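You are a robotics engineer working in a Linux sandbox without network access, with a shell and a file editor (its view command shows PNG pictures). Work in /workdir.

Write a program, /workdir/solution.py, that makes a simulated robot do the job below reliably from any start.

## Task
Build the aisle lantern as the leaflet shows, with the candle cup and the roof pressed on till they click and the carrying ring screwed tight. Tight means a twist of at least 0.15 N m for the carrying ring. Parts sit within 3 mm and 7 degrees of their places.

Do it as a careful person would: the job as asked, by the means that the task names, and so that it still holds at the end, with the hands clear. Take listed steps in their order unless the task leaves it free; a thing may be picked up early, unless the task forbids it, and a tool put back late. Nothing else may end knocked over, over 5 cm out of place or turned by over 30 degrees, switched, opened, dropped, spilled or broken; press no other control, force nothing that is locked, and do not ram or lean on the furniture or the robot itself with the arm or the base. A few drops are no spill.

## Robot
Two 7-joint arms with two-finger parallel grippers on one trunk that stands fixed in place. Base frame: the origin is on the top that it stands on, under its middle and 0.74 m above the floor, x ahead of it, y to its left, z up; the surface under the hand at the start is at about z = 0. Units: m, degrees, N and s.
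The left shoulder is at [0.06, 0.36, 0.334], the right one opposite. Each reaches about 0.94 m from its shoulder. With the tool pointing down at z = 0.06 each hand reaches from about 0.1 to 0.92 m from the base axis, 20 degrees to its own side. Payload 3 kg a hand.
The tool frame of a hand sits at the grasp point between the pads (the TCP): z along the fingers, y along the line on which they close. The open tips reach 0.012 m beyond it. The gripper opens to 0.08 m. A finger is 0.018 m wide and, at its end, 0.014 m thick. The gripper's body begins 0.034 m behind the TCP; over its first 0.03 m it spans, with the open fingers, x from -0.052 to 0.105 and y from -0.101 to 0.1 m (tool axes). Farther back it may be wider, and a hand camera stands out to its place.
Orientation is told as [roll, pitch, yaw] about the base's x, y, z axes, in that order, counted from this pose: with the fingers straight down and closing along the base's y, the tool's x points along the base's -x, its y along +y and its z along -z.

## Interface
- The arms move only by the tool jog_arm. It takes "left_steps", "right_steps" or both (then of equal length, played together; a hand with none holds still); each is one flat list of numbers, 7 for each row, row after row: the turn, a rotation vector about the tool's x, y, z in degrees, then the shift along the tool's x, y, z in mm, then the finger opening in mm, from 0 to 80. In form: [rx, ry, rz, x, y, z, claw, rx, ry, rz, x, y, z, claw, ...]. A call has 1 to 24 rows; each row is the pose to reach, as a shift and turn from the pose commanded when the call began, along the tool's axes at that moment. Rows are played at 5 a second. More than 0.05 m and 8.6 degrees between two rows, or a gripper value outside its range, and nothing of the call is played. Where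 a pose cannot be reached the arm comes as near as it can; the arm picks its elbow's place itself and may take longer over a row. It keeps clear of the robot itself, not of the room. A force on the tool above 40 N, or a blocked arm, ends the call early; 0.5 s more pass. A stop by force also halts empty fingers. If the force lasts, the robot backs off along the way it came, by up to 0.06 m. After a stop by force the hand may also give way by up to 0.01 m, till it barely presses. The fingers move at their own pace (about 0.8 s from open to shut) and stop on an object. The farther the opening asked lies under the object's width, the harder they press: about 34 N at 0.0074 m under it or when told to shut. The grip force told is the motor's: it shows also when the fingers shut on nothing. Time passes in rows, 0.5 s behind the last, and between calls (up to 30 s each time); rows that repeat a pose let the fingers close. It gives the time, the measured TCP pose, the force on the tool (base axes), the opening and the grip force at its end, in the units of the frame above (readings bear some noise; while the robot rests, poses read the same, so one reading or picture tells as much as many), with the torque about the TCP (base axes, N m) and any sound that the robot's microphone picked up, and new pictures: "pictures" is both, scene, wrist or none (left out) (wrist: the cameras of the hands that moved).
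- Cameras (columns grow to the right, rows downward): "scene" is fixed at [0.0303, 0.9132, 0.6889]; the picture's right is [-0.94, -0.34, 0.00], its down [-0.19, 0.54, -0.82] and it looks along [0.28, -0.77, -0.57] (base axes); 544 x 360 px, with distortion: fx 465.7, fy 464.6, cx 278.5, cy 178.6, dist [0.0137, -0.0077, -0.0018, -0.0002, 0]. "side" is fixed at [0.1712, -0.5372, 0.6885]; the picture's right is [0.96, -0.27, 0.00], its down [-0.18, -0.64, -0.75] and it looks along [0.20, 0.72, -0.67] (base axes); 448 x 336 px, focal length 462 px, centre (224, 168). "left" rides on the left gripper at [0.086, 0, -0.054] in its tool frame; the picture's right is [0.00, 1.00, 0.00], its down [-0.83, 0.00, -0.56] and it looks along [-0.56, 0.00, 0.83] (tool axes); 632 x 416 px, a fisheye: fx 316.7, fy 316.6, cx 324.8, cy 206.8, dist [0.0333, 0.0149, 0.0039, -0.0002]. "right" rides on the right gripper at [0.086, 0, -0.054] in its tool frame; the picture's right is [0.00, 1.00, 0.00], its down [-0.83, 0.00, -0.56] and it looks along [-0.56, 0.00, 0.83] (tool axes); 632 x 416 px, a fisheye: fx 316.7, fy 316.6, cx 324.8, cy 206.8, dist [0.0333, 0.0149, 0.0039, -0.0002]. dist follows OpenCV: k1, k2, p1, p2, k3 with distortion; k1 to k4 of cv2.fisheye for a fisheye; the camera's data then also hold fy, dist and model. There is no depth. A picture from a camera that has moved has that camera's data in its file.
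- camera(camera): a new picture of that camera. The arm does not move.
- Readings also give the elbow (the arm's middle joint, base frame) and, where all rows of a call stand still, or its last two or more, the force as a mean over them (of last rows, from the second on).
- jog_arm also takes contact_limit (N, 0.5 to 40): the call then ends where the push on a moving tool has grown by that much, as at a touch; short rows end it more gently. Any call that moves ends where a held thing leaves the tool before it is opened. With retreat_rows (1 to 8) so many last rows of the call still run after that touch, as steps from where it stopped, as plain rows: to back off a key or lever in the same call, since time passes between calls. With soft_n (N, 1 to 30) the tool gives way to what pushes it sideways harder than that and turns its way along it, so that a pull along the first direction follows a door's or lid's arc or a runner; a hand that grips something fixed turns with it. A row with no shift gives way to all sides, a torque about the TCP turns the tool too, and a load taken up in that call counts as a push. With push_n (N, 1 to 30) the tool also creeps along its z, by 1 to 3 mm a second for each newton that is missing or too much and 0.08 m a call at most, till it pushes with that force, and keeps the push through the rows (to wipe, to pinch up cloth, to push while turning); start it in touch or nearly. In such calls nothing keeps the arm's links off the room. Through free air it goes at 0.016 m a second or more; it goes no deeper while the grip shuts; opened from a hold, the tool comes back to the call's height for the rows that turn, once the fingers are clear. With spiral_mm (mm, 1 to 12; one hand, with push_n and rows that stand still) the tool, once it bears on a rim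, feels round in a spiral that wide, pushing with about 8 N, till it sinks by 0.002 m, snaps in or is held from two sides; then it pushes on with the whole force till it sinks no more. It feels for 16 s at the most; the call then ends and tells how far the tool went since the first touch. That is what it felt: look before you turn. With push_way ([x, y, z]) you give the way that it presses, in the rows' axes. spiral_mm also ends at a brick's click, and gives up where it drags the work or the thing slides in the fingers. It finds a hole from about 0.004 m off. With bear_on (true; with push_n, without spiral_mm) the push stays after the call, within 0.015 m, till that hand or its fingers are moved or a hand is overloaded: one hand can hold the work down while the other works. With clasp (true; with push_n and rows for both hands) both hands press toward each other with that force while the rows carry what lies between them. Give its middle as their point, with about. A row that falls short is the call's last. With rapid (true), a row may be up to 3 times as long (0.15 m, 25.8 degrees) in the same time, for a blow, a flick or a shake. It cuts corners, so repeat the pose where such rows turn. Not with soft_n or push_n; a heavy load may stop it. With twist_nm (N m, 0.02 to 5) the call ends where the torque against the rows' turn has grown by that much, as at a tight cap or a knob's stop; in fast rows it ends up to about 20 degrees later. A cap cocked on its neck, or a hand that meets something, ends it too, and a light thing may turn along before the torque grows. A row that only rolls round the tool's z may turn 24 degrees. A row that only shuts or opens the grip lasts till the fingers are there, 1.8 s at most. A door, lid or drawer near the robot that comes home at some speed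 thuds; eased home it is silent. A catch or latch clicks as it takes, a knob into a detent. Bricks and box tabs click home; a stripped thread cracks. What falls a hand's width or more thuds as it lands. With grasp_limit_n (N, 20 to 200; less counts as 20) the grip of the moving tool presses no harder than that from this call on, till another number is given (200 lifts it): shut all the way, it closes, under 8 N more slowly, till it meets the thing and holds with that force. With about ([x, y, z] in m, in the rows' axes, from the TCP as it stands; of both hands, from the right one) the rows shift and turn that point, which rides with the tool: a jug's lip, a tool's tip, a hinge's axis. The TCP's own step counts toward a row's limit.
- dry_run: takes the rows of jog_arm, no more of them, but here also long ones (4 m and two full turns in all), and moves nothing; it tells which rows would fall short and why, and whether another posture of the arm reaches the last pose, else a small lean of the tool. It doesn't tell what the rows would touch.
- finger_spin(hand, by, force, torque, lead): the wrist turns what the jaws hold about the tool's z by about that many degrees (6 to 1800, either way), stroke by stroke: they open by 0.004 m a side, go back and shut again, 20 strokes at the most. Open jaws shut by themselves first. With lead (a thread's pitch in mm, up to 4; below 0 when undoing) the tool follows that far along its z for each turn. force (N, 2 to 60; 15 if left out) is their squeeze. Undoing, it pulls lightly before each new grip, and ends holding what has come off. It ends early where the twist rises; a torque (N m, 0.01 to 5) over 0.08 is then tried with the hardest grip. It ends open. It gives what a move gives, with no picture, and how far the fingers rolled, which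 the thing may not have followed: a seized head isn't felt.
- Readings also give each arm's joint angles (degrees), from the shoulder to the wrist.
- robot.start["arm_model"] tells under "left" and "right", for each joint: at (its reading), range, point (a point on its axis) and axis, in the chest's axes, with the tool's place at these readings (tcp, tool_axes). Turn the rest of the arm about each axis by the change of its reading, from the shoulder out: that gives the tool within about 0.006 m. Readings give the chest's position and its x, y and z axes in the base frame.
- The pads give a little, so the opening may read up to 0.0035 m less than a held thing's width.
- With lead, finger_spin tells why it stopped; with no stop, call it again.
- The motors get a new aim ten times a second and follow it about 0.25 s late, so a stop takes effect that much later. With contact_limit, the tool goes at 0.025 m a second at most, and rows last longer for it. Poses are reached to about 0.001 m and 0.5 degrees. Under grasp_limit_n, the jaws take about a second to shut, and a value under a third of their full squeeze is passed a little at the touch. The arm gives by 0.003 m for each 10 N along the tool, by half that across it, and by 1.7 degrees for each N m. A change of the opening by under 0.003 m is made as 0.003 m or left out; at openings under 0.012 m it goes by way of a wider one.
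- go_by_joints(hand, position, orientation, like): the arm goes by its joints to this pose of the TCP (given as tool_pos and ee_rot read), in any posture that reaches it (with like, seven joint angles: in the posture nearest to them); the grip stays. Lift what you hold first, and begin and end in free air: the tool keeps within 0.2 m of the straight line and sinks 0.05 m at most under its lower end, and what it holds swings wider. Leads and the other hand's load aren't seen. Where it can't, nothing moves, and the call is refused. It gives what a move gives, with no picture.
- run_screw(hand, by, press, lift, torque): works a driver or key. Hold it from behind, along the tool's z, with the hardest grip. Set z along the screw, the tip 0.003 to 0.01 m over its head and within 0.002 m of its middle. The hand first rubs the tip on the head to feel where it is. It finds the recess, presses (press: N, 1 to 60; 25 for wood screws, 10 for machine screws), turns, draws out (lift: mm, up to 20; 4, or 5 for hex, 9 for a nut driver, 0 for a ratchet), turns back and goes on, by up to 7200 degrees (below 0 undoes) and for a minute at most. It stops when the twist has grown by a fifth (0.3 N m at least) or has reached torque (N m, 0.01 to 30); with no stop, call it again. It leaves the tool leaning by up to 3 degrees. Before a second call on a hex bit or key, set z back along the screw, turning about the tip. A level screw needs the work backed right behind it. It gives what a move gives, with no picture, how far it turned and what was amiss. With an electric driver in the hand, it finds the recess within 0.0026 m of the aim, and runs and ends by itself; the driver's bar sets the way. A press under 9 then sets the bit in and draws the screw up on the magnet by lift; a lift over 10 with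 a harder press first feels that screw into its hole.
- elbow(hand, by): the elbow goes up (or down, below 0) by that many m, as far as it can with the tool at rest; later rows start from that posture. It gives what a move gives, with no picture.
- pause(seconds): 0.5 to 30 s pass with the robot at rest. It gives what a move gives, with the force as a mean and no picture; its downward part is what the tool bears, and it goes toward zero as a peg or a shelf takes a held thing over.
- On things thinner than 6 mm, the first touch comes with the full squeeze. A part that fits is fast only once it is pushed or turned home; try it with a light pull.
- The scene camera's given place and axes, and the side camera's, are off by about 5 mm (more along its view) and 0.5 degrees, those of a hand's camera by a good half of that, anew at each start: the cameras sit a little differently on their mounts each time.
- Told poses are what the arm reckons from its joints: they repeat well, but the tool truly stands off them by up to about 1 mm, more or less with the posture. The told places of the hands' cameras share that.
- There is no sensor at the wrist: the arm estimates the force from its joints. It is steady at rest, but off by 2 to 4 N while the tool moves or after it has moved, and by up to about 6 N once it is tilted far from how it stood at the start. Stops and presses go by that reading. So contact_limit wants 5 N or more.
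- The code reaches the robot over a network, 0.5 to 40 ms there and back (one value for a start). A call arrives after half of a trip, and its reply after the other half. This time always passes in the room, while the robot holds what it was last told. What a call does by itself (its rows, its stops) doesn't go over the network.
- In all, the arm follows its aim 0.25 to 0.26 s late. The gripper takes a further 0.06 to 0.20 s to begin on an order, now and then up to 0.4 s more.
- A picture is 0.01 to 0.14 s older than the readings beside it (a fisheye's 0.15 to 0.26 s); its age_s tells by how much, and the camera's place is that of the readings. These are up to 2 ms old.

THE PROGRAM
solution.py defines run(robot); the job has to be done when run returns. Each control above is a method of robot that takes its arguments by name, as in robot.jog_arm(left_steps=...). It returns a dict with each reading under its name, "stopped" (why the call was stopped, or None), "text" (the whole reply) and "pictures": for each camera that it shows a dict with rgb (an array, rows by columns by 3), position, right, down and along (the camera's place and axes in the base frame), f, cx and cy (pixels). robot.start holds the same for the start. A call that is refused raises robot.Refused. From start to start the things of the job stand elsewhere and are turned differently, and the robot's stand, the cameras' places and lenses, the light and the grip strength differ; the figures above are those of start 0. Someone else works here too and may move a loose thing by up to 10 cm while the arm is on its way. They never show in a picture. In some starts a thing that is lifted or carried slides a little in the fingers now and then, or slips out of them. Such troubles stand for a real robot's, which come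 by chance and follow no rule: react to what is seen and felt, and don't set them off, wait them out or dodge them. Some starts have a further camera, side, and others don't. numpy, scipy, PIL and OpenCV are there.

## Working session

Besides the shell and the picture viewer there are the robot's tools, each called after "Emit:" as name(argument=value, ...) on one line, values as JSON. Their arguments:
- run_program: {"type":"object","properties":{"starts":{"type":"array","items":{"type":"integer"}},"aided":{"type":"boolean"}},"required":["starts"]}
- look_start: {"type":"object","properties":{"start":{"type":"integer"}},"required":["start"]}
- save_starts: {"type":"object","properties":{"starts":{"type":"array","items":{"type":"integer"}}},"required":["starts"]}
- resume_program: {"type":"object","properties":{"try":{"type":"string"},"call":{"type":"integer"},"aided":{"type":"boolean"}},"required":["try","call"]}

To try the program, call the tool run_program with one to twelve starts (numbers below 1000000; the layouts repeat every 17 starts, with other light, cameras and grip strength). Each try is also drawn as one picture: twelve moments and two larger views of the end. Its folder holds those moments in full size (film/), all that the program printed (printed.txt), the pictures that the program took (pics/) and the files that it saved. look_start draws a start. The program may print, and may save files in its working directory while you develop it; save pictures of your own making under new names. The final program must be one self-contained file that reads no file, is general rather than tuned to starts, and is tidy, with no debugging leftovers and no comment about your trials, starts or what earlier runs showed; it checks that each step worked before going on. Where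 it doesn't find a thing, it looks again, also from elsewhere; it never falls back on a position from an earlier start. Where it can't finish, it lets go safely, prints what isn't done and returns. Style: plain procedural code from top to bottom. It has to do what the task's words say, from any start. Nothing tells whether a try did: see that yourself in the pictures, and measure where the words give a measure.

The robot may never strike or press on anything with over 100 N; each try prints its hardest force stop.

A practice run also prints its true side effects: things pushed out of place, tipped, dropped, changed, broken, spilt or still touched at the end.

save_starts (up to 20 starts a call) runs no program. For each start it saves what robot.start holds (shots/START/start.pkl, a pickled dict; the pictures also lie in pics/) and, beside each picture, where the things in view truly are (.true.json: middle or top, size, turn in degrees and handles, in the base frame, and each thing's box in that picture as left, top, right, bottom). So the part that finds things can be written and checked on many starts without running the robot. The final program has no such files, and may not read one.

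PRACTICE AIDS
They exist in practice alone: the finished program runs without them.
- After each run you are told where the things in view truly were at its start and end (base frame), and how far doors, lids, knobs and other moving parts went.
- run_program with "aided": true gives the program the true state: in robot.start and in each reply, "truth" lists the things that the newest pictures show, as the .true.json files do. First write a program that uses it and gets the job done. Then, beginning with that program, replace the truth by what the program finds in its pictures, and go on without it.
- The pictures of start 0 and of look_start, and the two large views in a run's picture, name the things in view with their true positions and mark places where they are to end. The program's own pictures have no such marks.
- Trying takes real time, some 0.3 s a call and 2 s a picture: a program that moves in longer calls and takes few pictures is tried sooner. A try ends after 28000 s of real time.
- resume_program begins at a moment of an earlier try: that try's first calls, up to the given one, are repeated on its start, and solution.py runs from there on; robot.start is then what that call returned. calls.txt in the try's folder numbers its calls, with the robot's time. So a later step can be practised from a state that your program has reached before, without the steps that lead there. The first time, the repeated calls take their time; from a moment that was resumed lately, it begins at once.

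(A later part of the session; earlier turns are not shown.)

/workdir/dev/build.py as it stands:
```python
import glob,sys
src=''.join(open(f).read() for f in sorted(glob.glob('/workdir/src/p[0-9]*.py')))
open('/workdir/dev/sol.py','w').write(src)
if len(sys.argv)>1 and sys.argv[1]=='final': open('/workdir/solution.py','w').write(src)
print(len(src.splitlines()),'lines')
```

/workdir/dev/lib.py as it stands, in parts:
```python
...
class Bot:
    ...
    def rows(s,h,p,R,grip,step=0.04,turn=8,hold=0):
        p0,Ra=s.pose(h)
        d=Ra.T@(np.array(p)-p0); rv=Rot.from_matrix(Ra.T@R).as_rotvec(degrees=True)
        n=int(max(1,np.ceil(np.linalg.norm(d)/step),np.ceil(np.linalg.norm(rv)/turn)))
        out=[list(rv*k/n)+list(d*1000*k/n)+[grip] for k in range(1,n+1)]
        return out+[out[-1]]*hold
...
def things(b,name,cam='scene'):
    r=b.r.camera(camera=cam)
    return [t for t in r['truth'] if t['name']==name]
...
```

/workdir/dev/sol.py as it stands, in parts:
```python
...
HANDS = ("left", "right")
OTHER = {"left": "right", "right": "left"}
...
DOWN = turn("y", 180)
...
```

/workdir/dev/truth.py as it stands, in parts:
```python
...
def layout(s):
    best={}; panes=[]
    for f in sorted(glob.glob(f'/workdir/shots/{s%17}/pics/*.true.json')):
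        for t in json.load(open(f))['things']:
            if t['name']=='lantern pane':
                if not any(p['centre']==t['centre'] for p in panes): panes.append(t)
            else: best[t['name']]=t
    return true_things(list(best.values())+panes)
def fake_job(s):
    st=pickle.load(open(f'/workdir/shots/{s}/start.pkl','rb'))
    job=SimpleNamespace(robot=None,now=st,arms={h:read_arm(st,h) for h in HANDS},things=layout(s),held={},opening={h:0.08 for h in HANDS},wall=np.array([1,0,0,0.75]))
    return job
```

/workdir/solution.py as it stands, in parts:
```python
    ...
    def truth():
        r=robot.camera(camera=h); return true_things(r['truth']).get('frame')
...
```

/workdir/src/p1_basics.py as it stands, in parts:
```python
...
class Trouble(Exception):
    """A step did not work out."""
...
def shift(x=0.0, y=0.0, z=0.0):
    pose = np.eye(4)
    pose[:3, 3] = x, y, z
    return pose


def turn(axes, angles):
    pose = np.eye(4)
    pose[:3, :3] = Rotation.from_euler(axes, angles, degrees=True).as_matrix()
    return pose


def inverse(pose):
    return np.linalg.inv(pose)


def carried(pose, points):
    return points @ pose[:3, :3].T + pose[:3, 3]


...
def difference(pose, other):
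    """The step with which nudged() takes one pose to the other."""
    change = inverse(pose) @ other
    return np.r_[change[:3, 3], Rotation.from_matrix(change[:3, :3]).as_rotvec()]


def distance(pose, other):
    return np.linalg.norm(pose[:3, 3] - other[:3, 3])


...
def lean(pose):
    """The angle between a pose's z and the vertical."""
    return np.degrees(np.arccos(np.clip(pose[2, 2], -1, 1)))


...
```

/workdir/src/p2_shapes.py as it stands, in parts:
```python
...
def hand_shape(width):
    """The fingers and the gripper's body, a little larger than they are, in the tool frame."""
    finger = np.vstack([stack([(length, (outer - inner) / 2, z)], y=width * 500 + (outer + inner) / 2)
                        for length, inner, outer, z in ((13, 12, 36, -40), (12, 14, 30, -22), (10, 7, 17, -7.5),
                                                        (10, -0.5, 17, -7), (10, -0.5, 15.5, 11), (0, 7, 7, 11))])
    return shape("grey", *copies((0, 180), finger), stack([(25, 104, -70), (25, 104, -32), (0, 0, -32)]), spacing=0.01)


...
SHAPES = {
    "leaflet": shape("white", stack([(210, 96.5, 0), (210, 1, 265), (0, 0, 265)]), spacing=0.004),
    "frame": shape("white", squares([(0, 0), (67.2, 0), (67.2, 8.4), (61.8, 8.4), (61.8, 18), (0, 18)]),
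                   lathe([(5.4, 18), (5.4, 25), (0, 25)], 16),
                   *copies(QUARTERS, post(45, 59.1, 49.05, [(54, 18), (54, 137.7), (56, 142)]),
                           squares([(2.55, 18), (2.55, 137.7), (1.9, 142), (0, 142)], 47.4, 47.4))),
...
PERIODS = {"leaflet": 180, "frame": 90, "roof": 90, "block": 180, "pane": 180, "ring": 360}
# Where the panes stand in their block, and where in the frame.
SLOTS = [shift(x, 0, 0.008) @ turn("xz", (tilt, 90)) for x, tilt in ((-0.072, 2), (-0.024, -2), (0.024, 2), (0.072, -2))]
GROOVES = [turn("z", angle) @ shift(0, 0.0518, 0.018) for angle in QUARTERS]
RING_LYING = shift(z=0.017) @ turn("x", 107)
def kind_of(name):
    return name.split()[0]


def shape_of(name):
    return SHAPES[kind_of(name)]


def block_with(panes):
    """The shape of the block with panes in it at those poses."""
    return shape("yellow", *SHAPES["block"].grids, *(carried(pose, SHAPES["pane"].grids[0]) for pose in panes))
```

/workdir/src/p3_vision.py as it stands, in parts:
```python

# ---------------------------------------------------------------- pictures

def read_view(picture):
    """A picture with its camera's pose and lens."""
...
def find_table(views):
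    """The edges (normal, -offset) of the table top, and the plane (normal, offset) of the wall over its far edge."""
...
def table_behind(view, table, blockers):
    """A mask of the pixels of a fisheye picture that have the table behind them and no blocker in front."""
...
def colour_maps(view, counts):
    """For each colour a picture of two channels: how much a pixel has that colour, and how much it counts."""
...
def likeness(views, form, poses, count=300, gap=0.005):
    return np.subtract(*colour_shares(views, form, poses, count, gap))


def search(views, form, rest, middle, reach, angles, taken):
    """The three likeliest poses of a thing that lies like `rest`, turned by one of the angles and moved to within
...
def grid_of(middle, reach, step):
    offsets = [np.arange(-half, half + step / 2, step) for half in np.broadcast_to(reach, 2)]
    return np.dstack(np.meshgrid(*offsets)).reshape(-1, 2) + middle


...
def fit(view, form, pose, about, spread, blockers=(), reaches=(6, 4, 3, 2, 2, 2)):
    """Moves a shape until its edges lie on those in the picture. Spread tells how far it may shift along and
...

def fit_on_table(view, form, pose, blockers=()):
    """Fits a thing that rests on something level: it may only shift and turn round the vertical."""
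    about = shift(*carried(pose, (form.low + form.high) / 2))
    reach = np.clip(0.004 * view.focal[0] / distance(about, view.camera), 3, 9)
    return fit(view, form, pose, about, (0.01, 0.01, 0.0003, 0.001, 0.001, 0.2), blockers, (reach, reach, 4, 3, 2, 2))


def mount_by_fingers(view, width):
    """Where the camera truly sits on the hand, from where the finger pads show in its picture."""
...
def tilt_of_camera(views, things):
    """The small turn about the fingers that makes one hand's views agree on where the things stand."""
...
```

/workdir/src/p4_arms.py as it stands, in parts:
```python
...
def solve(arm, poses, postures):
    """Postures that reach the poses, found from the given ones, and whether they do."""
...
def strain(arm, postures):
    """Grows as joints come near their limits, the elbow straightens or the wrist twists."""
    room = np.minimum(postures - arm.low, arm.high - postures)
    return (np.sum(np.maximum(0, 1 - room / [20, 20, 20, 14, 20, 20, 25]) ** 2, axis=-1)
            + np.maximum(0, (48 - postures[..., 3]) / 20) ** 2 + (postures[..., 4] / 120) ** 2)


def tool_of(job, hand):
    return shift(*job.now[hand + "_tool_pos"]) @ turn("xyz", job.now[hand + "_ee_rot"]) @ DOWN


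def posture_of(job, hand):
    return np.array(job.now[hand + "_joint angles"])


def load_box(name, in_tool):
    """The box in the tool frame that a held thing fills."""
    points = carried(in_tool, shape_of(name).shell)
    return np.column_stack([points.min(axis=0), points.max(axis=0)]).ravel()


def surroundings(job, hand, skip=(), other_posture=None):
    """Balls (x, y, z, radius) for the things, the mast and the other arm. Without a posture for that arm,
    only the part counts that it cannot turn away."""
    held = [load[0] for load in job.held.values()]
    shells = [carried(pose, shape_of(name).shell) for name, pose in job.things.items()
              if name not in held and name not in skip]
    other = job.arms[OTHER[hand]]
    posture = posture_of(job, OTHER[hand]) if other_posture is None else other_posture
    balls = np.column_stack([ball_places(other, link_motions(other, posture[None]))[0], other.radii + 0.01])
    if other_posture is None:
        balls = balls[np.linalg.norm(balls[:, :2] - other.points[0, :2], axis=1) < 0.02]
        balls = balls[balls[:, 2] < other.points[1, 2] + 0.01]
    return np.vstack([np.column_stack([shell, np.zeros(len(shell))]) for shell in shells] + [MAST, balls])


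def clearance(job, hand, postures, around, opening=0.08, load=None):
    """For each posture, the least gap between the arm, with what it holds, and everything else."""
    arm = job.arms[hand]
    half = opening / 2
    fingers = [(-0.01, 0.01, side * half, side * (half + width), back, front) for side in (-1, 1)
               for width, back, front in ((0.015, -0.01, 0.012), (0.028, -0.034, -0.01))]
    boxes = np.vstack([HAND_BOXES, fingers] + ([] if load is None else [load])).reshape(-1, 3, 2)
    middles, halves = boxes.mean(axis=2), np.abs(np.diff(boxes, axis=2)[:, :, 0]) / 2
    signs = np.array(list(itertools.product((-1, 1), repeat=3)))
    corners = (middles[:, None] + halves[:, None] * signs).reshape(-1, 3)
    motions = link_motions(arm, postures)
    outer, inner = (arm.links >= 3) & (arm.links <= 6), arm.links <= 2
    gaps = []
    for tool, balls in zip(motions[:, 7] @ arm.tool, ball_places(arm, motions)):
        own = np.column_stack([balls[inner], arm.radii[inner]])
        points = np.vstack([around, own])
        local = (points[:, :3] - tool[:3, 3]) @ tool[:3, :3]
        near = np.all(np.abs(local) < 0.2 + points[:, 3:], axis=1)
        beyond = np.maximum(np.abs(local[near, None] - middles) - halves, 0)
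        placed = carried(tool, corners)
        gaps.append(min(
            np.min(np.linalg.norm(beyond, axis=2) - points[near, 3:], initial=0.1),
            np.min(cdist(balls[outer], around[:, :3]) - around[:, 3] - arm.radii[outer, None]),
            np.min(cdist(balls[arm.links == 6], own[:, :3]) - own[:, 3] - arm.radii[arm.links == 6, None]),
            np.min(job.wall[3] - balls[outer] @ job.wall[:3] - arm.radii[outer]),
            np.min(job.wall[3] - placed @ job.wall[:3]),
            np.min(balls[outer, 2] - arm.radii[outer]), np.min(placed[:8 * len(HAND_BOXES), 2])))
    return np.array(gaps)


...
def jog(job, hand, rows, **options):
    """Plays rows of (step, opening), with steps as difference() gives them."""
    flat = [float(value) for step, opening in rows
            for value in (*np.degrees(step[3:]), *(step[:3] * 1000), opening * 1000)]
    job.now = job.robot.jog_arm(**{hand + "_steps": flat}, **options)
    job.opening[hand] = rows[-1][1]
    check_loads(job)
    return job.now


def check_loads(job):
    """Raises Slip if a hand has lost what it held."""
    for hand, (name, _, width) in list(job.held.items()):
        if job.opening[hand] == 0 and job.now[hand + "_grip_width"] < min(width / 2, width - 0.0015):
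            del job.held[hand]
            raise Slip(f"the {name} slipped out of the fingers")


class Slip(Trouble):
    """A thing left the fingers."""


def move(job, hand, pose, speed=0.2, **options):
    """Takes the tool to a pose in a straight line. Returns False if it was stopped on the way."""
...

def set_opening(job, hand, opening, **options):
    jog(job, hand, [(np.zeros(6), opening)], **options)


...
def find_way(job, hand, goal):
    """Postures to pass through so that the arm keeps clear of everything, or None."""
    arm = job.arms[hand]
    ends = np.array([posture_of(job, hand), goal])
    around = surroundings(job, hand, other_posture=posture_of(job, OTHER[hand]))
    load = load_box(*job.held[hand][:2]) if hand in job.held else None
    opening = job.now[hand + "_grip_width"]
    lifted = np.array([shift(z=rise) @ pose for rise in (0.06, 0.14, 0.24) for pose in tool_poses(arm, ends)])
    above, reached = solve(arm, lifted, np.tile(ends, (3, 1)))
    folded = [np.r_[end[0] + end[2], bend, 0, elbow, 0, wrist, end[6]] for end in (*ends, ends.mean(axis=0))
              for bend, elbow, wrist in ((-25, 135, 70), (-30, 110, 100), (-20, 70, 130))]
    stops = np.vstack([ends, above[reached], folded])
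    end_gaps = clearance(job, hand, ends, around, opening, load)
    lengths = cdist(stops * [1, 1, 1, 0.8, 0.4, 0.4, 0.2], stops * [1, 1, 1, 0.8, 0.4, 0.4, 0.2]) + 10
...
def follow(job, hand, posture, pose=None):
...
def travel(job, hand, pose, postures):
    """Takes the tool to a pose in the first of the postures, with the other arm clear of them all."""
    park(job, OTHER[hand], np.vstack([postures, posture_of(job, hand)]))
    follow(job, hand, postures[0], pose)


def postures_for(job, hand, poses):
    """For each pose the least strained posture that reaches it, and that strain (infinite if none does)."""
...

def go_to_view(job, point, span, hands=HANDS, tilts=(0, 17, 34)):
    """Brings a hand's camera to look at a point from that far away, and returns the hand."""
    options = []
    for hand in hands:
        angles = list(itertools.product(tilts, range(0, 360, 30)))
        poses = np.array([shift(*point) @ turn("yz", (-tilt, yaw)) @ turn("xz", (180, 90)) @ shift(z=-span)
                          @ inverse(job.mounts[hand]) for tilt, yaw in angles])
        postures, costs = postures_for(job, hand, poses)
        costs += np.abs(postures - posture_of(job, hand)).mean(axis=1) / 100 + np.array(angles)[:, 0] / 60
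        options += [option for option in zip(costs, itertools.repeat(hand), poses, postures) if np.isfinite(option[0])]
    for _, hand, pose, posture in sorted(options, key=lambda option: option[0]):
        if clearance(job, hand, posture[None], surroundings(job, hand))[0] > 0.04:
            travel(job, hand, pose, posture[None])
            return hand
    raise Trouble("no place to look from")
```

Emit:
run_program(starts=[6,10], aided=true)

```text
start 6: the program ran to its end; ended at 31 s after 16 calls; force stops 0; side effects: none; picture: runs/020_start6/film.png
truly, at the start (base frame, m): lantern frame middle [0.139, 0.192, 0.072], turned -82.0 degrees; votive candle middle [0.162, 0.487, 0.026], turned -156.0 degrees; lantern pane middle [0.318, 0.088, 0.07], turned -2.0 degrees; lantern pane middle [0.316, 0.044, 0.07], turned -2.0 degrees; lantern pane middle [0.314, -0.007, 0.07], turned -2.0 degrees; lantern pane middle [0.313, -0.052, 0.07], turned -2.0 degrees; chimney hood middle [0.325, 0.181, 0.006], turned -46.0 degrees; candle cup middle [0.459, 0.058, 0.024], turned -173.0 degrees; lantern roof middle [0.378, 0.49, 0.046], turned -133.0 degrees; carrying ring middle [0.093, -0.1, 0.01], turned 137.0 degrees; leaflet middle [0.597, 0.477, 0.133], turned -93.0 degrees; pane block middle [0.315, 0.018, 0.016], turned -92.0 degrees
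truly, at the end (base frame, m): lantern frame middle [0.178, 0.132, 0.072], turned -82.0 degrees; votive candle middle [0.162, 0.487, 0.026], turned -156.0 degrees; lantern pane middle [0.319, 0.088, 0.07], turned -2.0 degrees; lantern pane middle [0.316, 0.044, 0.07], turned -2.0 degrees; lantern pane middle [0.314, -0.007, 0.07], turned -2.0 degrees; lantern pane middle [0.313, -0.052, 0.07], turned -2.0 degrees; chimney hood middle [0.325, 0.181, 0.006], turned -46.0 degrees; candle cup middle [0.459, 0.058, 0.024], turned -173.0 degrees; lantern roof middle [0.378, 0.49, 0.046], turned -133.0 degrees; carrying ring middle [0.093, -0.1, 0.01], turned 137.0 degrees; pane block middle [0.315, 0.018, 0.016], turned -92.0 degrees
[0.19773094 0.14774306 0.1245    ] 0.051308822253471366
True
0.0139 [-1.0, 0.5, 0.3]
True [-2.5, 4.1, -0.6] [-0.31, -0.12, -0.17]
[-0.0001 -0.001   0.      0.      0.      0.    ]
[-0.0001 -0.001   0.      0.      0.      0.    ]

start 10: the program ran to its end; ended at 26 s after 16 calls; force stops 0; side effects: none; picture: runs/020_start10/film.png
truly, at the start (base frame, m): lantern frame middle [0.139, 0.122, 0.072], turned -131.0 degrees; votive candle middle [0.333, 0.433, 0.026], turned 28.0 degrees; lantern pane middle [0.372, -0.009, 0.07], turned -79.0 degrees; lantern pane middle [0.328, -0.017, 0.07], turned -79.0 degrees; lantern pane middle [0.278, -0.028, 0.07], turned -79.0 degrees; lantern pane middle [0.234, -0.036, 0.07], turned -79.0 degrees; chimney hood middle [0.366, 0.212, 0.006], turned 146.0 degrees; candle cup middle [0.467, 0.13, 0.024], turned -72.0 degrees; lantern roof middle [0.518, 0.392, 0.046], turned 36.0 degrees; carrying ring middle [0.125, -0.054, 0.01], turned -115.0 degrees; leaflet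 middle [0.685, 0.092, 0.133], turned -134.0 degrees; pane block middle [0.303, -0.023, 0.016], turned -169.0 degrees
truly, at the end (base frame, m): lantern frame middle [0.21, 0.172, 0.072], turned -96.0 degrees; votive candle middle [0.333, 0.433, 0.026], turned 28.0 degrees; lantern pane middle [0.372, -0.009, 0.07], turned -79.0 degrees; lantern pane middle [0.328, -0.017, 0.07], turned -79.0 degrees; lantern pane middle [0.278, -0.028, 0.07], turned -79.0 degrees; lantern pane middle [0.234, -0.036, 0.07], turned -79.0 degrees; chimney hood middle [0.366, 0.212, 0.006], turned 146.0 degrees; candle cup middle [0.467, 0.13, 0.024], turned -72.0 degrees; lantern roof middle [0.518, 0.392, 0.046], turned 36.0 degrees; carrying ring middle [0.125, -0.054, 0.01], turned -115.0 degrees; pane block middle [0.303, -0.023, 0.016], turned -169.0 degrees
[0.21235997 0.12712983 0.1245    ] 0.04280583486794204
  [posture off] right [ 73.   4.  -0. 134.  -0.  42. -66.] [-5.  0.  5. -0. -1.  0.  1.]
True
0.014 [-0.9, 0.5, -0.4]
True [-3.9, -4.4, -1.2] [0.02, -0.52, -0.11]
[-0.0001  0.001   0.      0.      0.     -0.    ]
[-0.0001  0.001   0.      0.      0.     -0.    ]
```

```bash
cd /workdir
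python3 - <<'E'
s=open('src/p2_shapes.py').read()
s=s.replace('''SLOTS = [shift(x, 0, 0.008) @ turn("xz", (tilt, 90)) for x, tilt in ((-0.072, 2), (-0.024, -2), (0.024, 2), (0.072, -2))]''','''SLOTS = [shift(x, 0, 0.008) @ turn("z", 90) for x in (-0.072, -0.024, 0.024, 0.072)]''')
open('src/p2_shapes.py','w').write(s)
s=open('src/p4_arms.py').read()
s=s.replace('other.radii + 0.01]','other.radii + 0.02]')
s=s.replace('''((0.015, -0.01, 0.012), (0.028, -0.034, -0.01))]''','''((0.015, -0.007, 0.012), (0.021, -0.015, -0.007), (0.028, -0.034, -0.015))]''')
s=s.replace('''def load_box(name, in_tool):
    """The box in the tool frame that a held thing fills."""
    points = carried(in_tool, shape_of(name).shell)''','''def load_box(load):
    """The box in the tool frame that a held thing fills."""
    points = carried(load.in_tool, shape_of(load.name).shell)''')
s=s.replace('held = [load[0] for load in job.held.values()]','held = [load.name for load in job.held.values()]')
s=s.replace('load_box(*job.held[hand][:2])','load_box(job.held[hand])')
s=s.replace('''    for hand, (name, _, width) in list(job.held.items()):
        if job.opening[hand] == 0 and job.now[hand + "_grip_width"] < min(width / 2, width - 0.0015):
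            del job.held[hand]
            raise Slip(f"the {name} slipped out of the fingers")


class Slip(Trouble):
    """A thing left the fingers."""
''','''    for hand, load in list(job.held.items()):
        if job.now[hand + "_grip_width"] < load.width / 2:
            del job.held[hand]
            raise Trouble(f"the {load.name} slipped out of the fingers")
''').replace("Raises Slip if","Raises Trouble if")
s=s.replace('''    job.opening[hand] = rows[-1][1]
''','''    job.opening[hand] = rows[-1][1]
    job.clicked |= "snap" in job.now["text"] or "click" in job.now["text"]
''')
s=s.replace('''def set_opening(''','''def settle(job, hand, pose):
    """A short move, repeated until the readings agree with the pose."""
    for _ in range(4):
        error = difference(tool_of(job, hand), pose)
        if np.linalg.norm(error[:3]) < 0.0004 and np.linalg.norm(error[3:]) < 0.004:
            break
        if not move(job, hand, pose, contact_limit=10):
            raise Trouble(f"the {hand} hand met something on its way")


def rise(job, hand, height):
    """Takes the tool straight up to that height, if it is lower."""
    tool = tool_of(job, hand)
    if tool[2, 3] < height - 0.003:
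        move(job, hand, shift(z=height - tool[2, 3]) @ tool, 0.1)


def set_opening(''')
s=s[:s.index('def go_to_view')].rstrip()+'\n'
open('src/p4_arms.py','w').write(s)
E
cat > src/p5_world.py <<'E'


# ---------------------------------------------------------------- keeping track of the things

STATIONS = {"left": (0.36, 0.27, 0.36), "right": (0.33, -0.13, 0.36)}
PANES = ["pane 1", "pane 2", "pane 3", "pane 4"]


def group_of(job, name):
    """The things that move along with this one."""
    return next((group for group in (job.lantern, job.rack) if name in group), [name])


def relocate(job, name, pose):
    change = pose @ inverse(job.things[name])
    for member in group_of(job, name):
        job.things[member] = change @ job.things[member]


def standing(job, but=()):
    """The shapes and poses of the things that are not in a hand."""
    held = [load.name for load in job.held.values()]
    return [(shape_of(name), pose) for name, pose in job.things.items() if name not in held and name not in but]


def footprints(job, but):
    """Points of the table that other things and the robot stand on."""
    feet = [grid_of(arm.points[0, :2], 0.05, 0.02) for arm in job.arms.values()] + [grid_of(np.zeros(2), 0.03, 0.02)]
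    return np.vstack(feet + [carried(pose, form.shell)[:, :2] for form, pose in standing(job, but)])


def measure_load(view, load):
    """Finds how a held thing sits between the fingers now; it may have slid or swung in them."""
    form = shape_of(load.name)
    spread = (0.002, 0.0004, 0.002, 0.01, 0.04, 0.01)
    pose, match = fit(view, form, view.tool @ load.in_tool, view.tool, spread, view.blockers)
    if match < 0.45:
        for x, z, pitch in itertools.product((0, -0.004, 0.004), (0, 0.004, 0.008), (0, -3, 3, -7, 7)):
            guess = view.tool @ shift(x, 0, z) @ turn("y", pitch) @ load.in_tool
            other, other_match = fit(view, form, guess, view.tool, spread, view.blockers)
            if other_match > match + 0.03:
                pose, match = other, other_match
    if match > 0.2:
        load.in_tool = inverse(view.tool) @ pose
    return match


def take_view(job, hand):
    """A picture from the camera of a hand at rest."""
    job.now = job.robot.pause(seconds=0.5)
    check_loads(job)
    view = read_view(job.robot.camera(camera=hand)["pictures"][hand])
    view.hand, view.tool = hand, tool_of(job, hand)
    view.camera = view.tool @ job.mounts[hand]
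    view.blockers = [(hand_shape(job.now[hand + "_grip_width"]), view.tool)]
    if hand in job.held:
        load = job.held[hand]
        measure_load(view, load)
        view.blockers.append((shape_of(load.name), view.tool @ load.in_tool))
    view.maps = colour_maps(view, table_behind(view, job.table, view.blockers))
    return view


def identify(job, views, name, rest, middle, reach, angles):
    """The pose at which the thing best explains colours and edges in the views, or None if it does so nowhere."""
    form = shape_of(name)
    whole = form
    if name == "block":
        whole = block_with([inverse(job.things[name]) @ job.things[pane] for pane in job.rack[1:]]
                           if name in job.things else SLOTS)
    guesses = search(views, whole, rest, middle, reach, angles, footprints(job, group_of(job, name)))
    best, best_score = None, 0.75
    for guess in ([job.things[name]] if name in job.things else []) + guesses:
        view = max(views, key=lambda view: likeness([view], whole, guess[None])[0] / distance(guess, view.camera))
        change = guess @ inverse(job.things.get(name, guess))
        riders = [(shape_of(rider), change @ job.things[rider]) for rider in group_of(job, name)
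                  if rider != name and rider in job.things]
        pose, match = fit_on_table(view, form, guess, view.blockers + riders + standing(job, group_of(job, name)),
                                   kind_of(name) in PERIODS)
        score = match + likeness(views, whole, pose[None])[0]
        if score > best_score:
            best, best_score = pose, score + 0.02
    return best


def locate(job, views, name):
    """Looks for a thing round the place where it was last. Returns whether it was found."""
    pose = job.things[name]
    middle = carried(pose, (shape_of(name).low + shape_of(name).high) / 2)[:2]
    angles = (0, -12, 12, -24, 24, -36, 36) if kind_of(name) in PERIODS else (0,)
    pose = identify(job, views, name, pose, middle, 0.12, angles)
    if pose is not None:
        relocate(job, name, pose)
    return pose is not None


def discover(job, views, name):
    """Looks for a thing all over the table. Returns whether it was found."""
    rest = RING_LYING if name == "ring" else np.eye(4)
    angles = np.arange(0, PERIODS.get(kind_of(name), 1), 30 if name == "ring" else 15)
    pose = identify(job, views, name, rest, (0.38, 0.05), (0.38, 0.6), angles)
    if pose is not None:
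        job.things[name] = pose
    return pose is not None


def look_round(job, hand, place):
    """Four views from a place over the table, with the wrist rolled on by a quarter turn each time."""
    arm = job.arms[hand]
    postures, costs = postures_for(job, hand, (shift(*place) @ DOWN)[None])
    if np.isinf(costs[0]):
        return []
    postures = np.repeat(postures, 4, axis=0)
    postures[:, 6] = (arm.low[6] + arm.high[6]) / 2 + np.array([-135, -45, 45, 135])
    travel(job, hand, None, postures)
    views = [take_view(job, hand)]
    for posture in postures[1:]:
        follow(job, hand, posture)
        views.append(take_view(job, hand))
    return views


def set_mount(job, hand, mount, views):
    job.mounts[hand] = mount
    for view in views:
        view.camera = view.tool @ mount
        view.maps = colour_maps(view, table_behind(view, job.table, view.blockers))


def first_survey(job):
    """Finds the table and every thing on it, and how the cameras sit on the hands."""
    views = {hand: look_round(job, hand, STATIONS[hand]) for hand in HANDS}
    everything = views["left"] + views["right"]
    job.table, job.wall = find_table(everything)
    for hand in HANDS:
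        mounts = [mount_by_fingers(view, job.now[hand + "_grip_width"]) for view in views[hand][:2]]
        set_mount(job, hand, max(mounts, key=lambda result: result[1])[0], views[hand])
    names = [name for name in SHAPES if name != "pane"]
    missing = [name for name in names if not discover(job, everything, name)]
    for hand in HANDS:
        set_mount(job, hand, tilt_of_camera(views[hand], job.things) @ job.mounts[hand], views[hand])
    for hand, place in (("right", (0.42, 0.1, 0.33)), ("left", (0.42, 0.4, 0.36)), ("right", (0.42, -0.32, 0.33))):
        if missing:
            everything += look_round(job, hand, place)
            missing = [name for name in missing if not discover(job, everything, name)]
    if set(missing) - {"leaflet"}:
        raise Trouble("cannot find the " + ", the ".join(missing))
    job.rack += PANES
    job.things.update({pane: job.things["block"] @ slot for pane, slot in zip(PANES, SLOTS)})


def find_again(job, name):
    """Looks from several places for a thing that is not where it was."""
    views = []
    first, second = HANDS if job.things[name][1, 3] > 0.05 else HANDS[::-1]
    for hand, place in ((first, STATIONS[first]), (second, STATIONS[second]), ("right", (0.42, 0.1, 0.36))):
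        views += look_round(job, hand, place)
        if locate(job, views, name) or (len(views) > 4 and group_of(job, name) == [name] and discover(job, views, name)):
            return
    raise Trouble(f"cannot find the {name}")
E
cat > src/p6_plan.py <<'E'


# ---------------------------------------------------------------- choosing grips

LIFT = 0.14
# For each thing: its width where it is gripped, the opening before the grip and the squeeze in N.
GRIPPED = {"frame": (0.014, 0.034, 200), "cup": (0.0445, 0.062, 200), "candle": (0.0355, 0.054, 20),
           "pane": (0.003, 0.022, 200), "roof": (0.0356, 0.056, 200), "hood": (0.0535, 0.072, 200),
           "ring": (0.027, 0.044, 200)}


def grips_for(name, for_building):
    """Pairs of effort and tool pose in the thing's own frame, the plainest first. A pitch raises the camera."""
    kind = kind_of(name)
    if kind == "frame":
        return [(0, turn("z", corner) @ shift(0.052, 0.052, 0.124) @ turn("z", yaw) @ DOWN)
                for corner in QUARTERS for yaw in QUARTERS]
    if kind == "ring":
        grips = [(pitch / 30, shift(0, -0.0054, 0.0155) @ turn("yz", (pitch, yaw)))
                 for yaw, pitch in ((-90, 0), (90, 30), (90, 45))]
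        if not for_building:
            grips += [(1 + pitch / 30, shift(0, -0.0345, 0.0135) @ turn("yz", (pitch, yaw)))
                      for pitch in (0, 20, 40) for yaw in (-120, -90, -60, 60, 90, 120)]
        return [(effort, inverse(RING_LYING) @ grip @ DOWN) for effort, grip in sorted(grips, key=lambda grip: grip[0])]
    height = {"cup": 0.038, "candle": 0.036, "pane": 0.114, "roof": 0.063, "hood": 0.013}[kind]
    pitches = (0,) if for_building and kind in ("cup", "candle", "roof") else (0, 15, 30, 42, 52)
    grips = [(pitch / 30 + abs(aside) * 40, shift(aside, 0, height) @ turn("y", pitch) @ DOWN)
             for pitch in pitches for aside in ((0, 0.02, -0.02) if kind == "pane" else (0,))]
    return sorted(grips, key=lambda grip: grip[0])


def alike(name, poses):
    """All the poses in which a thing looks as it does in one of these."""
    period = 360 if name == "frame" else PERIODS.get(kind_of(name), 15)
    return np.array([pose @ turn("z", angle) for pose in poses for angle in range(0, 360, period)])


def height_over(goal):
    """From how far up a thing is lowered to a goal, so that it clears the frame's posts."""
    return max(0.08, 0.16 - goal[2, 3])


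def best_reach(job, hand, name, poses, grip, height):
    """The easiest of the thing's poses at which to hold it in that grip, coming down from that height, or None."""
    tools = poses @ grip
    postures, costs = postures_for(job, hand, tools)
    paths = [postures]
    for part in (0.5, 1):
        postures, reached = solve(job.arms[hand], shift(z=part * height) @ tools, postures)
        costs = np.where(reached, np.maximum(costs, strain(job.arms[hand], postures)), np.inf)
        paths.insert(0, postures)
    costs += np.abs(postures - posture_of(job, hand)).mean(axis=1) / 500
    around = surroundings(job, hand, [name])
    best = None
    for index in np.argsort(costs):
        if costs[index] >= (best.cost if best else 2.5):
            break
        path = np.array(paths)[:, index]
        gap = clearance(job, hand, path, around, GRIPPED[kind_of(name)][1]).min()
        cost = costs[index] + 0.01 / np.clip(gap, 1e-4, 0.03) - 1 / 3
        if gap > 0.003 and cost < (best.cost if best else np.inf):
            best = SimpleNamespace(hand=hand, cost=cost, pose=poses[index], tool=tools[index], postures=path)
    return best


def plan_grip(job, name, pose, goals, hands=HANDS, for_building=True):
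    """The easiest way to grip a thing at that pose with which it can also be put at one of the goals, or None."""
    best = None
    for (effort, grip), hand in itertools.product(grips_for(name, for_building), hands):
        if best and best.cost < effort + 0.15:
            break
        plan = best_reach(job, hand, name, alike(name, [pose]), grip, LIFT)
        if plan and goals:
            arrival = best_reach(job, hand, name, alike(name, goals), grip, height_over(goals[0]))
            plan.cost += arrival.cost if arrival else np.inf
        if plan and plan.cost + effort < (best.cost if best else np.inf):
            best = plan
            best.cost += effort
    return best


def free_places(job, name):
    """Poses at which a thing can be put aside, the roomiest first."""
    if kind_of(name) == "pane":
        slots = [job.things["block"] @ slot for slot in SLOTS]
        return [slot for slot in slots if all(distance(slot, job.things[pane]) > 0.02 for pane in job.rack[1:])]
    places = grid_of((0.4, 0.05), (0.2, 0.4), 0.02)
    room = cKDTree(footprints(job, [name])).query(places)[0] - 1.42 * shape_of(name).high[0]
    room = np.minimum(room, np.min(-places @ job.table[:, :2].T - job.table[:, 2], axis=1) - 0.12)
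    merit = np.minimum(room, 0.08) - 0.15 * np.linalg.norm(places - (0.38, 0), axis=1)
    chosen = []
    for index in np.argsort(-merit):
        if room[index] > 0.02 and all(np.linalg.norm(places[index] - other) > 0.07 for other in chosen):
            chosen.append(places[index])
    if name == "ring":
        return [shift(*place) @ turn("z", yaw) @ RING_LYING for place in chosen[:5] for yaw in QUARTERS]
    return [shift(*place) for place in chosen[:8]]


def roomier_place(job):
    """The pose to slide the frame to if the hands have no room round it between the arms and the mast, or None."""
    frame = job.things["frame"]
    steps = grid_of(np.zeros(2), 0.15, 0.006)
    places = frame[:2, 3] + steps
    posts = np.array([arm.points[0, :2] for arm in job.arms.values()] + [(0, 0)])
    lack = np.max(np.array([0.275, 0.275, 0.25]) - cdist(places, posts), axis=1).clip(0)
    here = np.argmin(np.linalg.norm(steps, axis=1))
    others = np.vstack([carried(inverse(frame) @ pose, form.shell) for form, pose in standing(job, job.lantern)])
    tree = cKDTree(others[:, :2])
    gaps = np.min([tree.query(part * steps @ frame[:2, :2], p=np.inf)[0] for part in np.linspace(0, 1, 12)], axis=0)
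    free = gaps > min(0.08, gaps[here] - 0.001)
    best = np.argmin(np.where(free, 5 * lack + np.linalg.norm(steps, axis=1), np.inf))
    return shift(*steps[best]) @ frame if lack[here] - lack[best] > 0.012 else None


def plan_screwing(job, hand):
    """Postures with the tool upright over the stud, the wrist rolled from one end of its range to the other in the
    way that tightens, or None if the hand has no room for that."""
    arm = job.arms[hand]
    plan = best_reach(job, hand, "ring", alike("hood", [job.things["frame"]]), shift(z=0.253) @ DOWN, 0.08)
    if plan is None or plan.cost > 1.5:
        return None
    postures = np.repeat(plan.postures[-1:], 31, axis=0)
    postures[:, 6] = np.linspace(arm.low[6] + 12, arm.high[6] - 12, 31)[::int(np.sign(arm.axes[6] @ arm.tool[:3, 2]))]
    return postures if clearance(job, hand, postures, surroundings(job, hand, ["ring"])).min() > 0.003 else None
E
python3 - <<'E'
s=open('/workdir/src/p3_vision.py').read()
s=s.replace('''def fit_on_table(view, form, pose, blockers=()):
    """Fits a thing that rests on something level: it may only shift and turn round the vertical."""''','''def fit_on_table(view, form, pose, blockers, may_turn=True):
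    """Fits a thing that rests on something level: it may only shift, and turn round the vertical."""''')
s=s.replace('''    return fit(view, form, pose, about, (0.01, 0.01, 0.0003, 0.001, 0.001, 0.2), blockers, (reach, reach, 4, 3, 2, 2))''','''    spread = (0.01, 0.01, 1e-6, 1e-6, 1e-6, 0.2 if may_turn else 1e-6)
    return fit(view, form, pose, about, spread, blockers, (reach, reach, 4, 3, 2, 2))''')
open('/workdir/src/p3_vision.py','w').write(s)
s=open('/workdir/dev/truth.py').read()
s=s.replace("    return job\n","    job.lantern=['frame']; job.rack=['block']+PANES\n    return job\n")
open('/workdir/dev/truth.py','w').write(s)
E
python3 dev/build.py; cat > dev/feas.py <<'E'
from vis import *
import sys,time
lay=pickle.load(open('layouts.pkl','rb'))
def job_of(s):
    job=fake_job(s); job.things={**{k:v for k,v in layout(s).items() if k=='leaflet'},**lay[s]}
    for i,S in enumerate(SLOTS): job.things[f'pane {i+1}']=job.things['block']@S
    job.table,job.wall=find_table([read_view(p) for p in job.now['pictures'].values()])
    return job
def d(p): return 'NONE' if p is None else f'{p.hand[0]}{p.cost:.1f}/{180-lean(p.tool):.0f}'
def step(job,name,goals,hands=HANDS):
    p=plan_grip(job,name,job.things[name],goals,hands)
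    if p: return d(p),p
    for i,spot in enumerate(free_places(job,name)):
        b=plan_grip(job,name,spot,goals,hands); a=b and plan_grip(job,name,job.things[name],[spot],for_building=False)
        if a: return f'[{d(a)}>{i}>{d(b)}]',b
    return '[FAIL]',None
def simulate(job):
    out=''; G=roomier_place(job)
    if G is not None:
        out+=f'slide {distance(G,job.things["frame"])*100:.0f}cm {d(plan_grip(job,"frame",job.things["frame"],[G]))} '; relocate(job,'frame',G)
    F=job.things['frame']; grooves=[F@g for g in GROOVES]
    for name,z in [('cup',.018),('candle',.051)]+[(p,0) for p in PANES]+[('roof',.135),('hood',.203)]:
        goals=grooves if z==0 else [F@shift(z=z)]
        t,p=step(job,name,goals); out+=f'{name[:2]} {t} '
        G=goals[0]
        if z==0:
            job.rack.remove(name)
            if p:
                G=best_reach(job,p.hand,name,alike(name,goals),inverse(p.pose)@p.tool,height_over(G)).pose
            grooves=[g for g in grooves if distance(g,G)>0.01]
        job.things[name]=G; job.lantern.append(name)
    givers=[OTHER[h] for h in HANDS if plan_screwing(job,h) is not None]
    return out+f'ring {givers} '+step(job,'ring',[],givers)[0]
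if __name__=='__main__':
  for s in eval(sys.argv[1]):
    t0=time.time(); print(s,simulate(job_of(s)),round(time.time()-t0),flush=True)
E
cd dev; export OMP_NUM_THREADS=1 OPENBLAS_NUM_THREADS=1; time (python3 feas.py "range(0,9)" > /tmp/a.txt 2>&1 & python3 feas.py "range(9,17)" > /tmp/b.txt 2>&1; wait); cat /tmp/a.txt /tmp/b.txt
```

```text
1129 lines
0 slide 8cm r0.1/0 cu r0.5/0 ca r2.0/0 pa r0.9/0 pa r0.9/0 pa r0.9/0 pa l1.6/15 ro l2.1/0 ho r0.3/0 ring ['right', 'left'] [l4.1/40>1>r0.1/0] 7
1 cu r0.5/0 ca r0.7/0 pa r0.9/0 pa r0.9/0 pa r0.9/0 pa l0.2/0 ro r0.8/0 ho l0.6/0 ring ['right', 'left'] [r1.5/0>0>r1.9/0] 5
2 cu r0.5/0 ca r1.5/0 pa r0.9/0 pa r0.9/0 pa r0.9/0 pa r0.2/0 ro r0.3/0 ho l1.1/15 ring ['right', 'left'] [FAIL] 23
3 cu [r2.4/42>0>l0.5/0] ca l0.9/0 pa l0.9/0 pa l0.9/0 pa l0.9/0 pa l0.2/0 ro l0.3/0 ho l0.3/0 ring ['right', 'left'] [r3.7/40>0>r1.1/30] 8
4 cu [l3.3/30>0>r0.5/0] ca r1.9/0 pa r0.9/0 pa r0.9/0 pa r0.9/0 pa r0.2/0 ro r0.1/0 ho l0.4/0 ring ['right', 'left'] l1.2/30 5
5 cu [l3.9/52>0>r0.5/0] ca [FAIL] pa r0.9/0 pa r0.9/0 pa r0.9/0 pa r0.2/0 ro l0.7/0 ho r1.1/15 ring ['right', 'left'] l0.4/0 27
6 slide 7cm r0.5/0 cu r0.8/0 ca [l2.0/42>0>r0.8/0] pa r1.0/0 pa r1.0/0 pa r1.8/15 pa l1.7/15 ro [l0.3/0>0>r0.8/0] ho r1.3/15 ring ['right', 'left'] [l3.4/0>0>l0.3/0] 14
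7 cu r0.5/0 ca l0.8/0 pa r0.9/0 pa l0.9/0 pa r0.9/0 pa r0.2/0 ro [r0.8/15>0>r0.1/0] ho r0.3/0 ring ['right', 'left'] r0.3/0 4
8 cu r1.6/0 ca r0.8/0 pa r0.9/0 pa r0.9/0 pa r0.9/0 pa r0.2/0 ro r0.1/0 ho l0.3/0 ring ['right', 'left'] [r1.5/0>1>r0.1/0] 6
9 cu [FAIL] ca r1.0/0 pa r0.9/0 pa r0.9/0 pa r0.9/0 pa l0.2/0 ro [l1.3/30>0>l0.1/0] ho r0.3/0 ring ['right', 'left'] r0.3/0 18
10 slide 8cm r0.1/0 cu r0.5/0 ca l2.9/0 pa r0.9/0 pa r1.0/0 pa r1.2/0 pa r0.5/0 ro l0.9/0 ho r0.8/15 ring ['right', 'left'] l0.8/0 7
11 slide 5cm l0.1/0 cu r0.6/0 ca r0.7/0 pa r0.9/0 pa r0.9/0 pa r0.9/0 pa r0.2/0 ro r0.1/0 ho r0.4/0 ring ['right', 'left'] [l3.5/20>0>r2.6/45] 5
12 cu [r2.0/42>0>r0.5/0] ca r1.0/0 pa r0.9/0 pa r0.9/0 pa l0.9/0 pa r0.6/0 ro r0.1/0 ho l0.4/0 ring ['right', 'left'] [l7.0/20>0>l0.1/0] 7
13 slide 4cm r0.1/0 cu r0.5/0 ca l2.6/0 pa r0.9/0 pa r1.0/0 pa r1.0/0 pa r0.9/15 ro [l1.6/42>0>r0.1/0] ho r1.0/15 ring ['right', 'left'] l0.3/0 7
14 cu l1.0/0 ca r0.7/0 pa r0.9/0 pa l0.9/0 pa l1.2/0 pa l1.0/0 ro l0.1/0 ho r0.3/0 ring ['right', 'left'] [l4.3/20>0>l0.9/0] 6
15 cu r0.7/0 ca [FAIL] pa r0.9/0 pa r0.9/0 pa r0.9/0 pa r0.5/0 ro [l1.3/30>0>l0.8/0] ho r0.4/0 ring ['right', 'left'] r0.2/0 23
16 slide 4cm r0.0/0 cu [l1.2/15>0>r0.5/0] ca r0.7/0 pa r0.9/0 pa r1.3/0 pa l1.8/0 pa l1.5/15 ro l1.0/0 ho r0.7/0 ring ['right', 'left'] l3.9/30 9
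real	1m41.711s
user	3m0.521s
sys	0m1.748s
```

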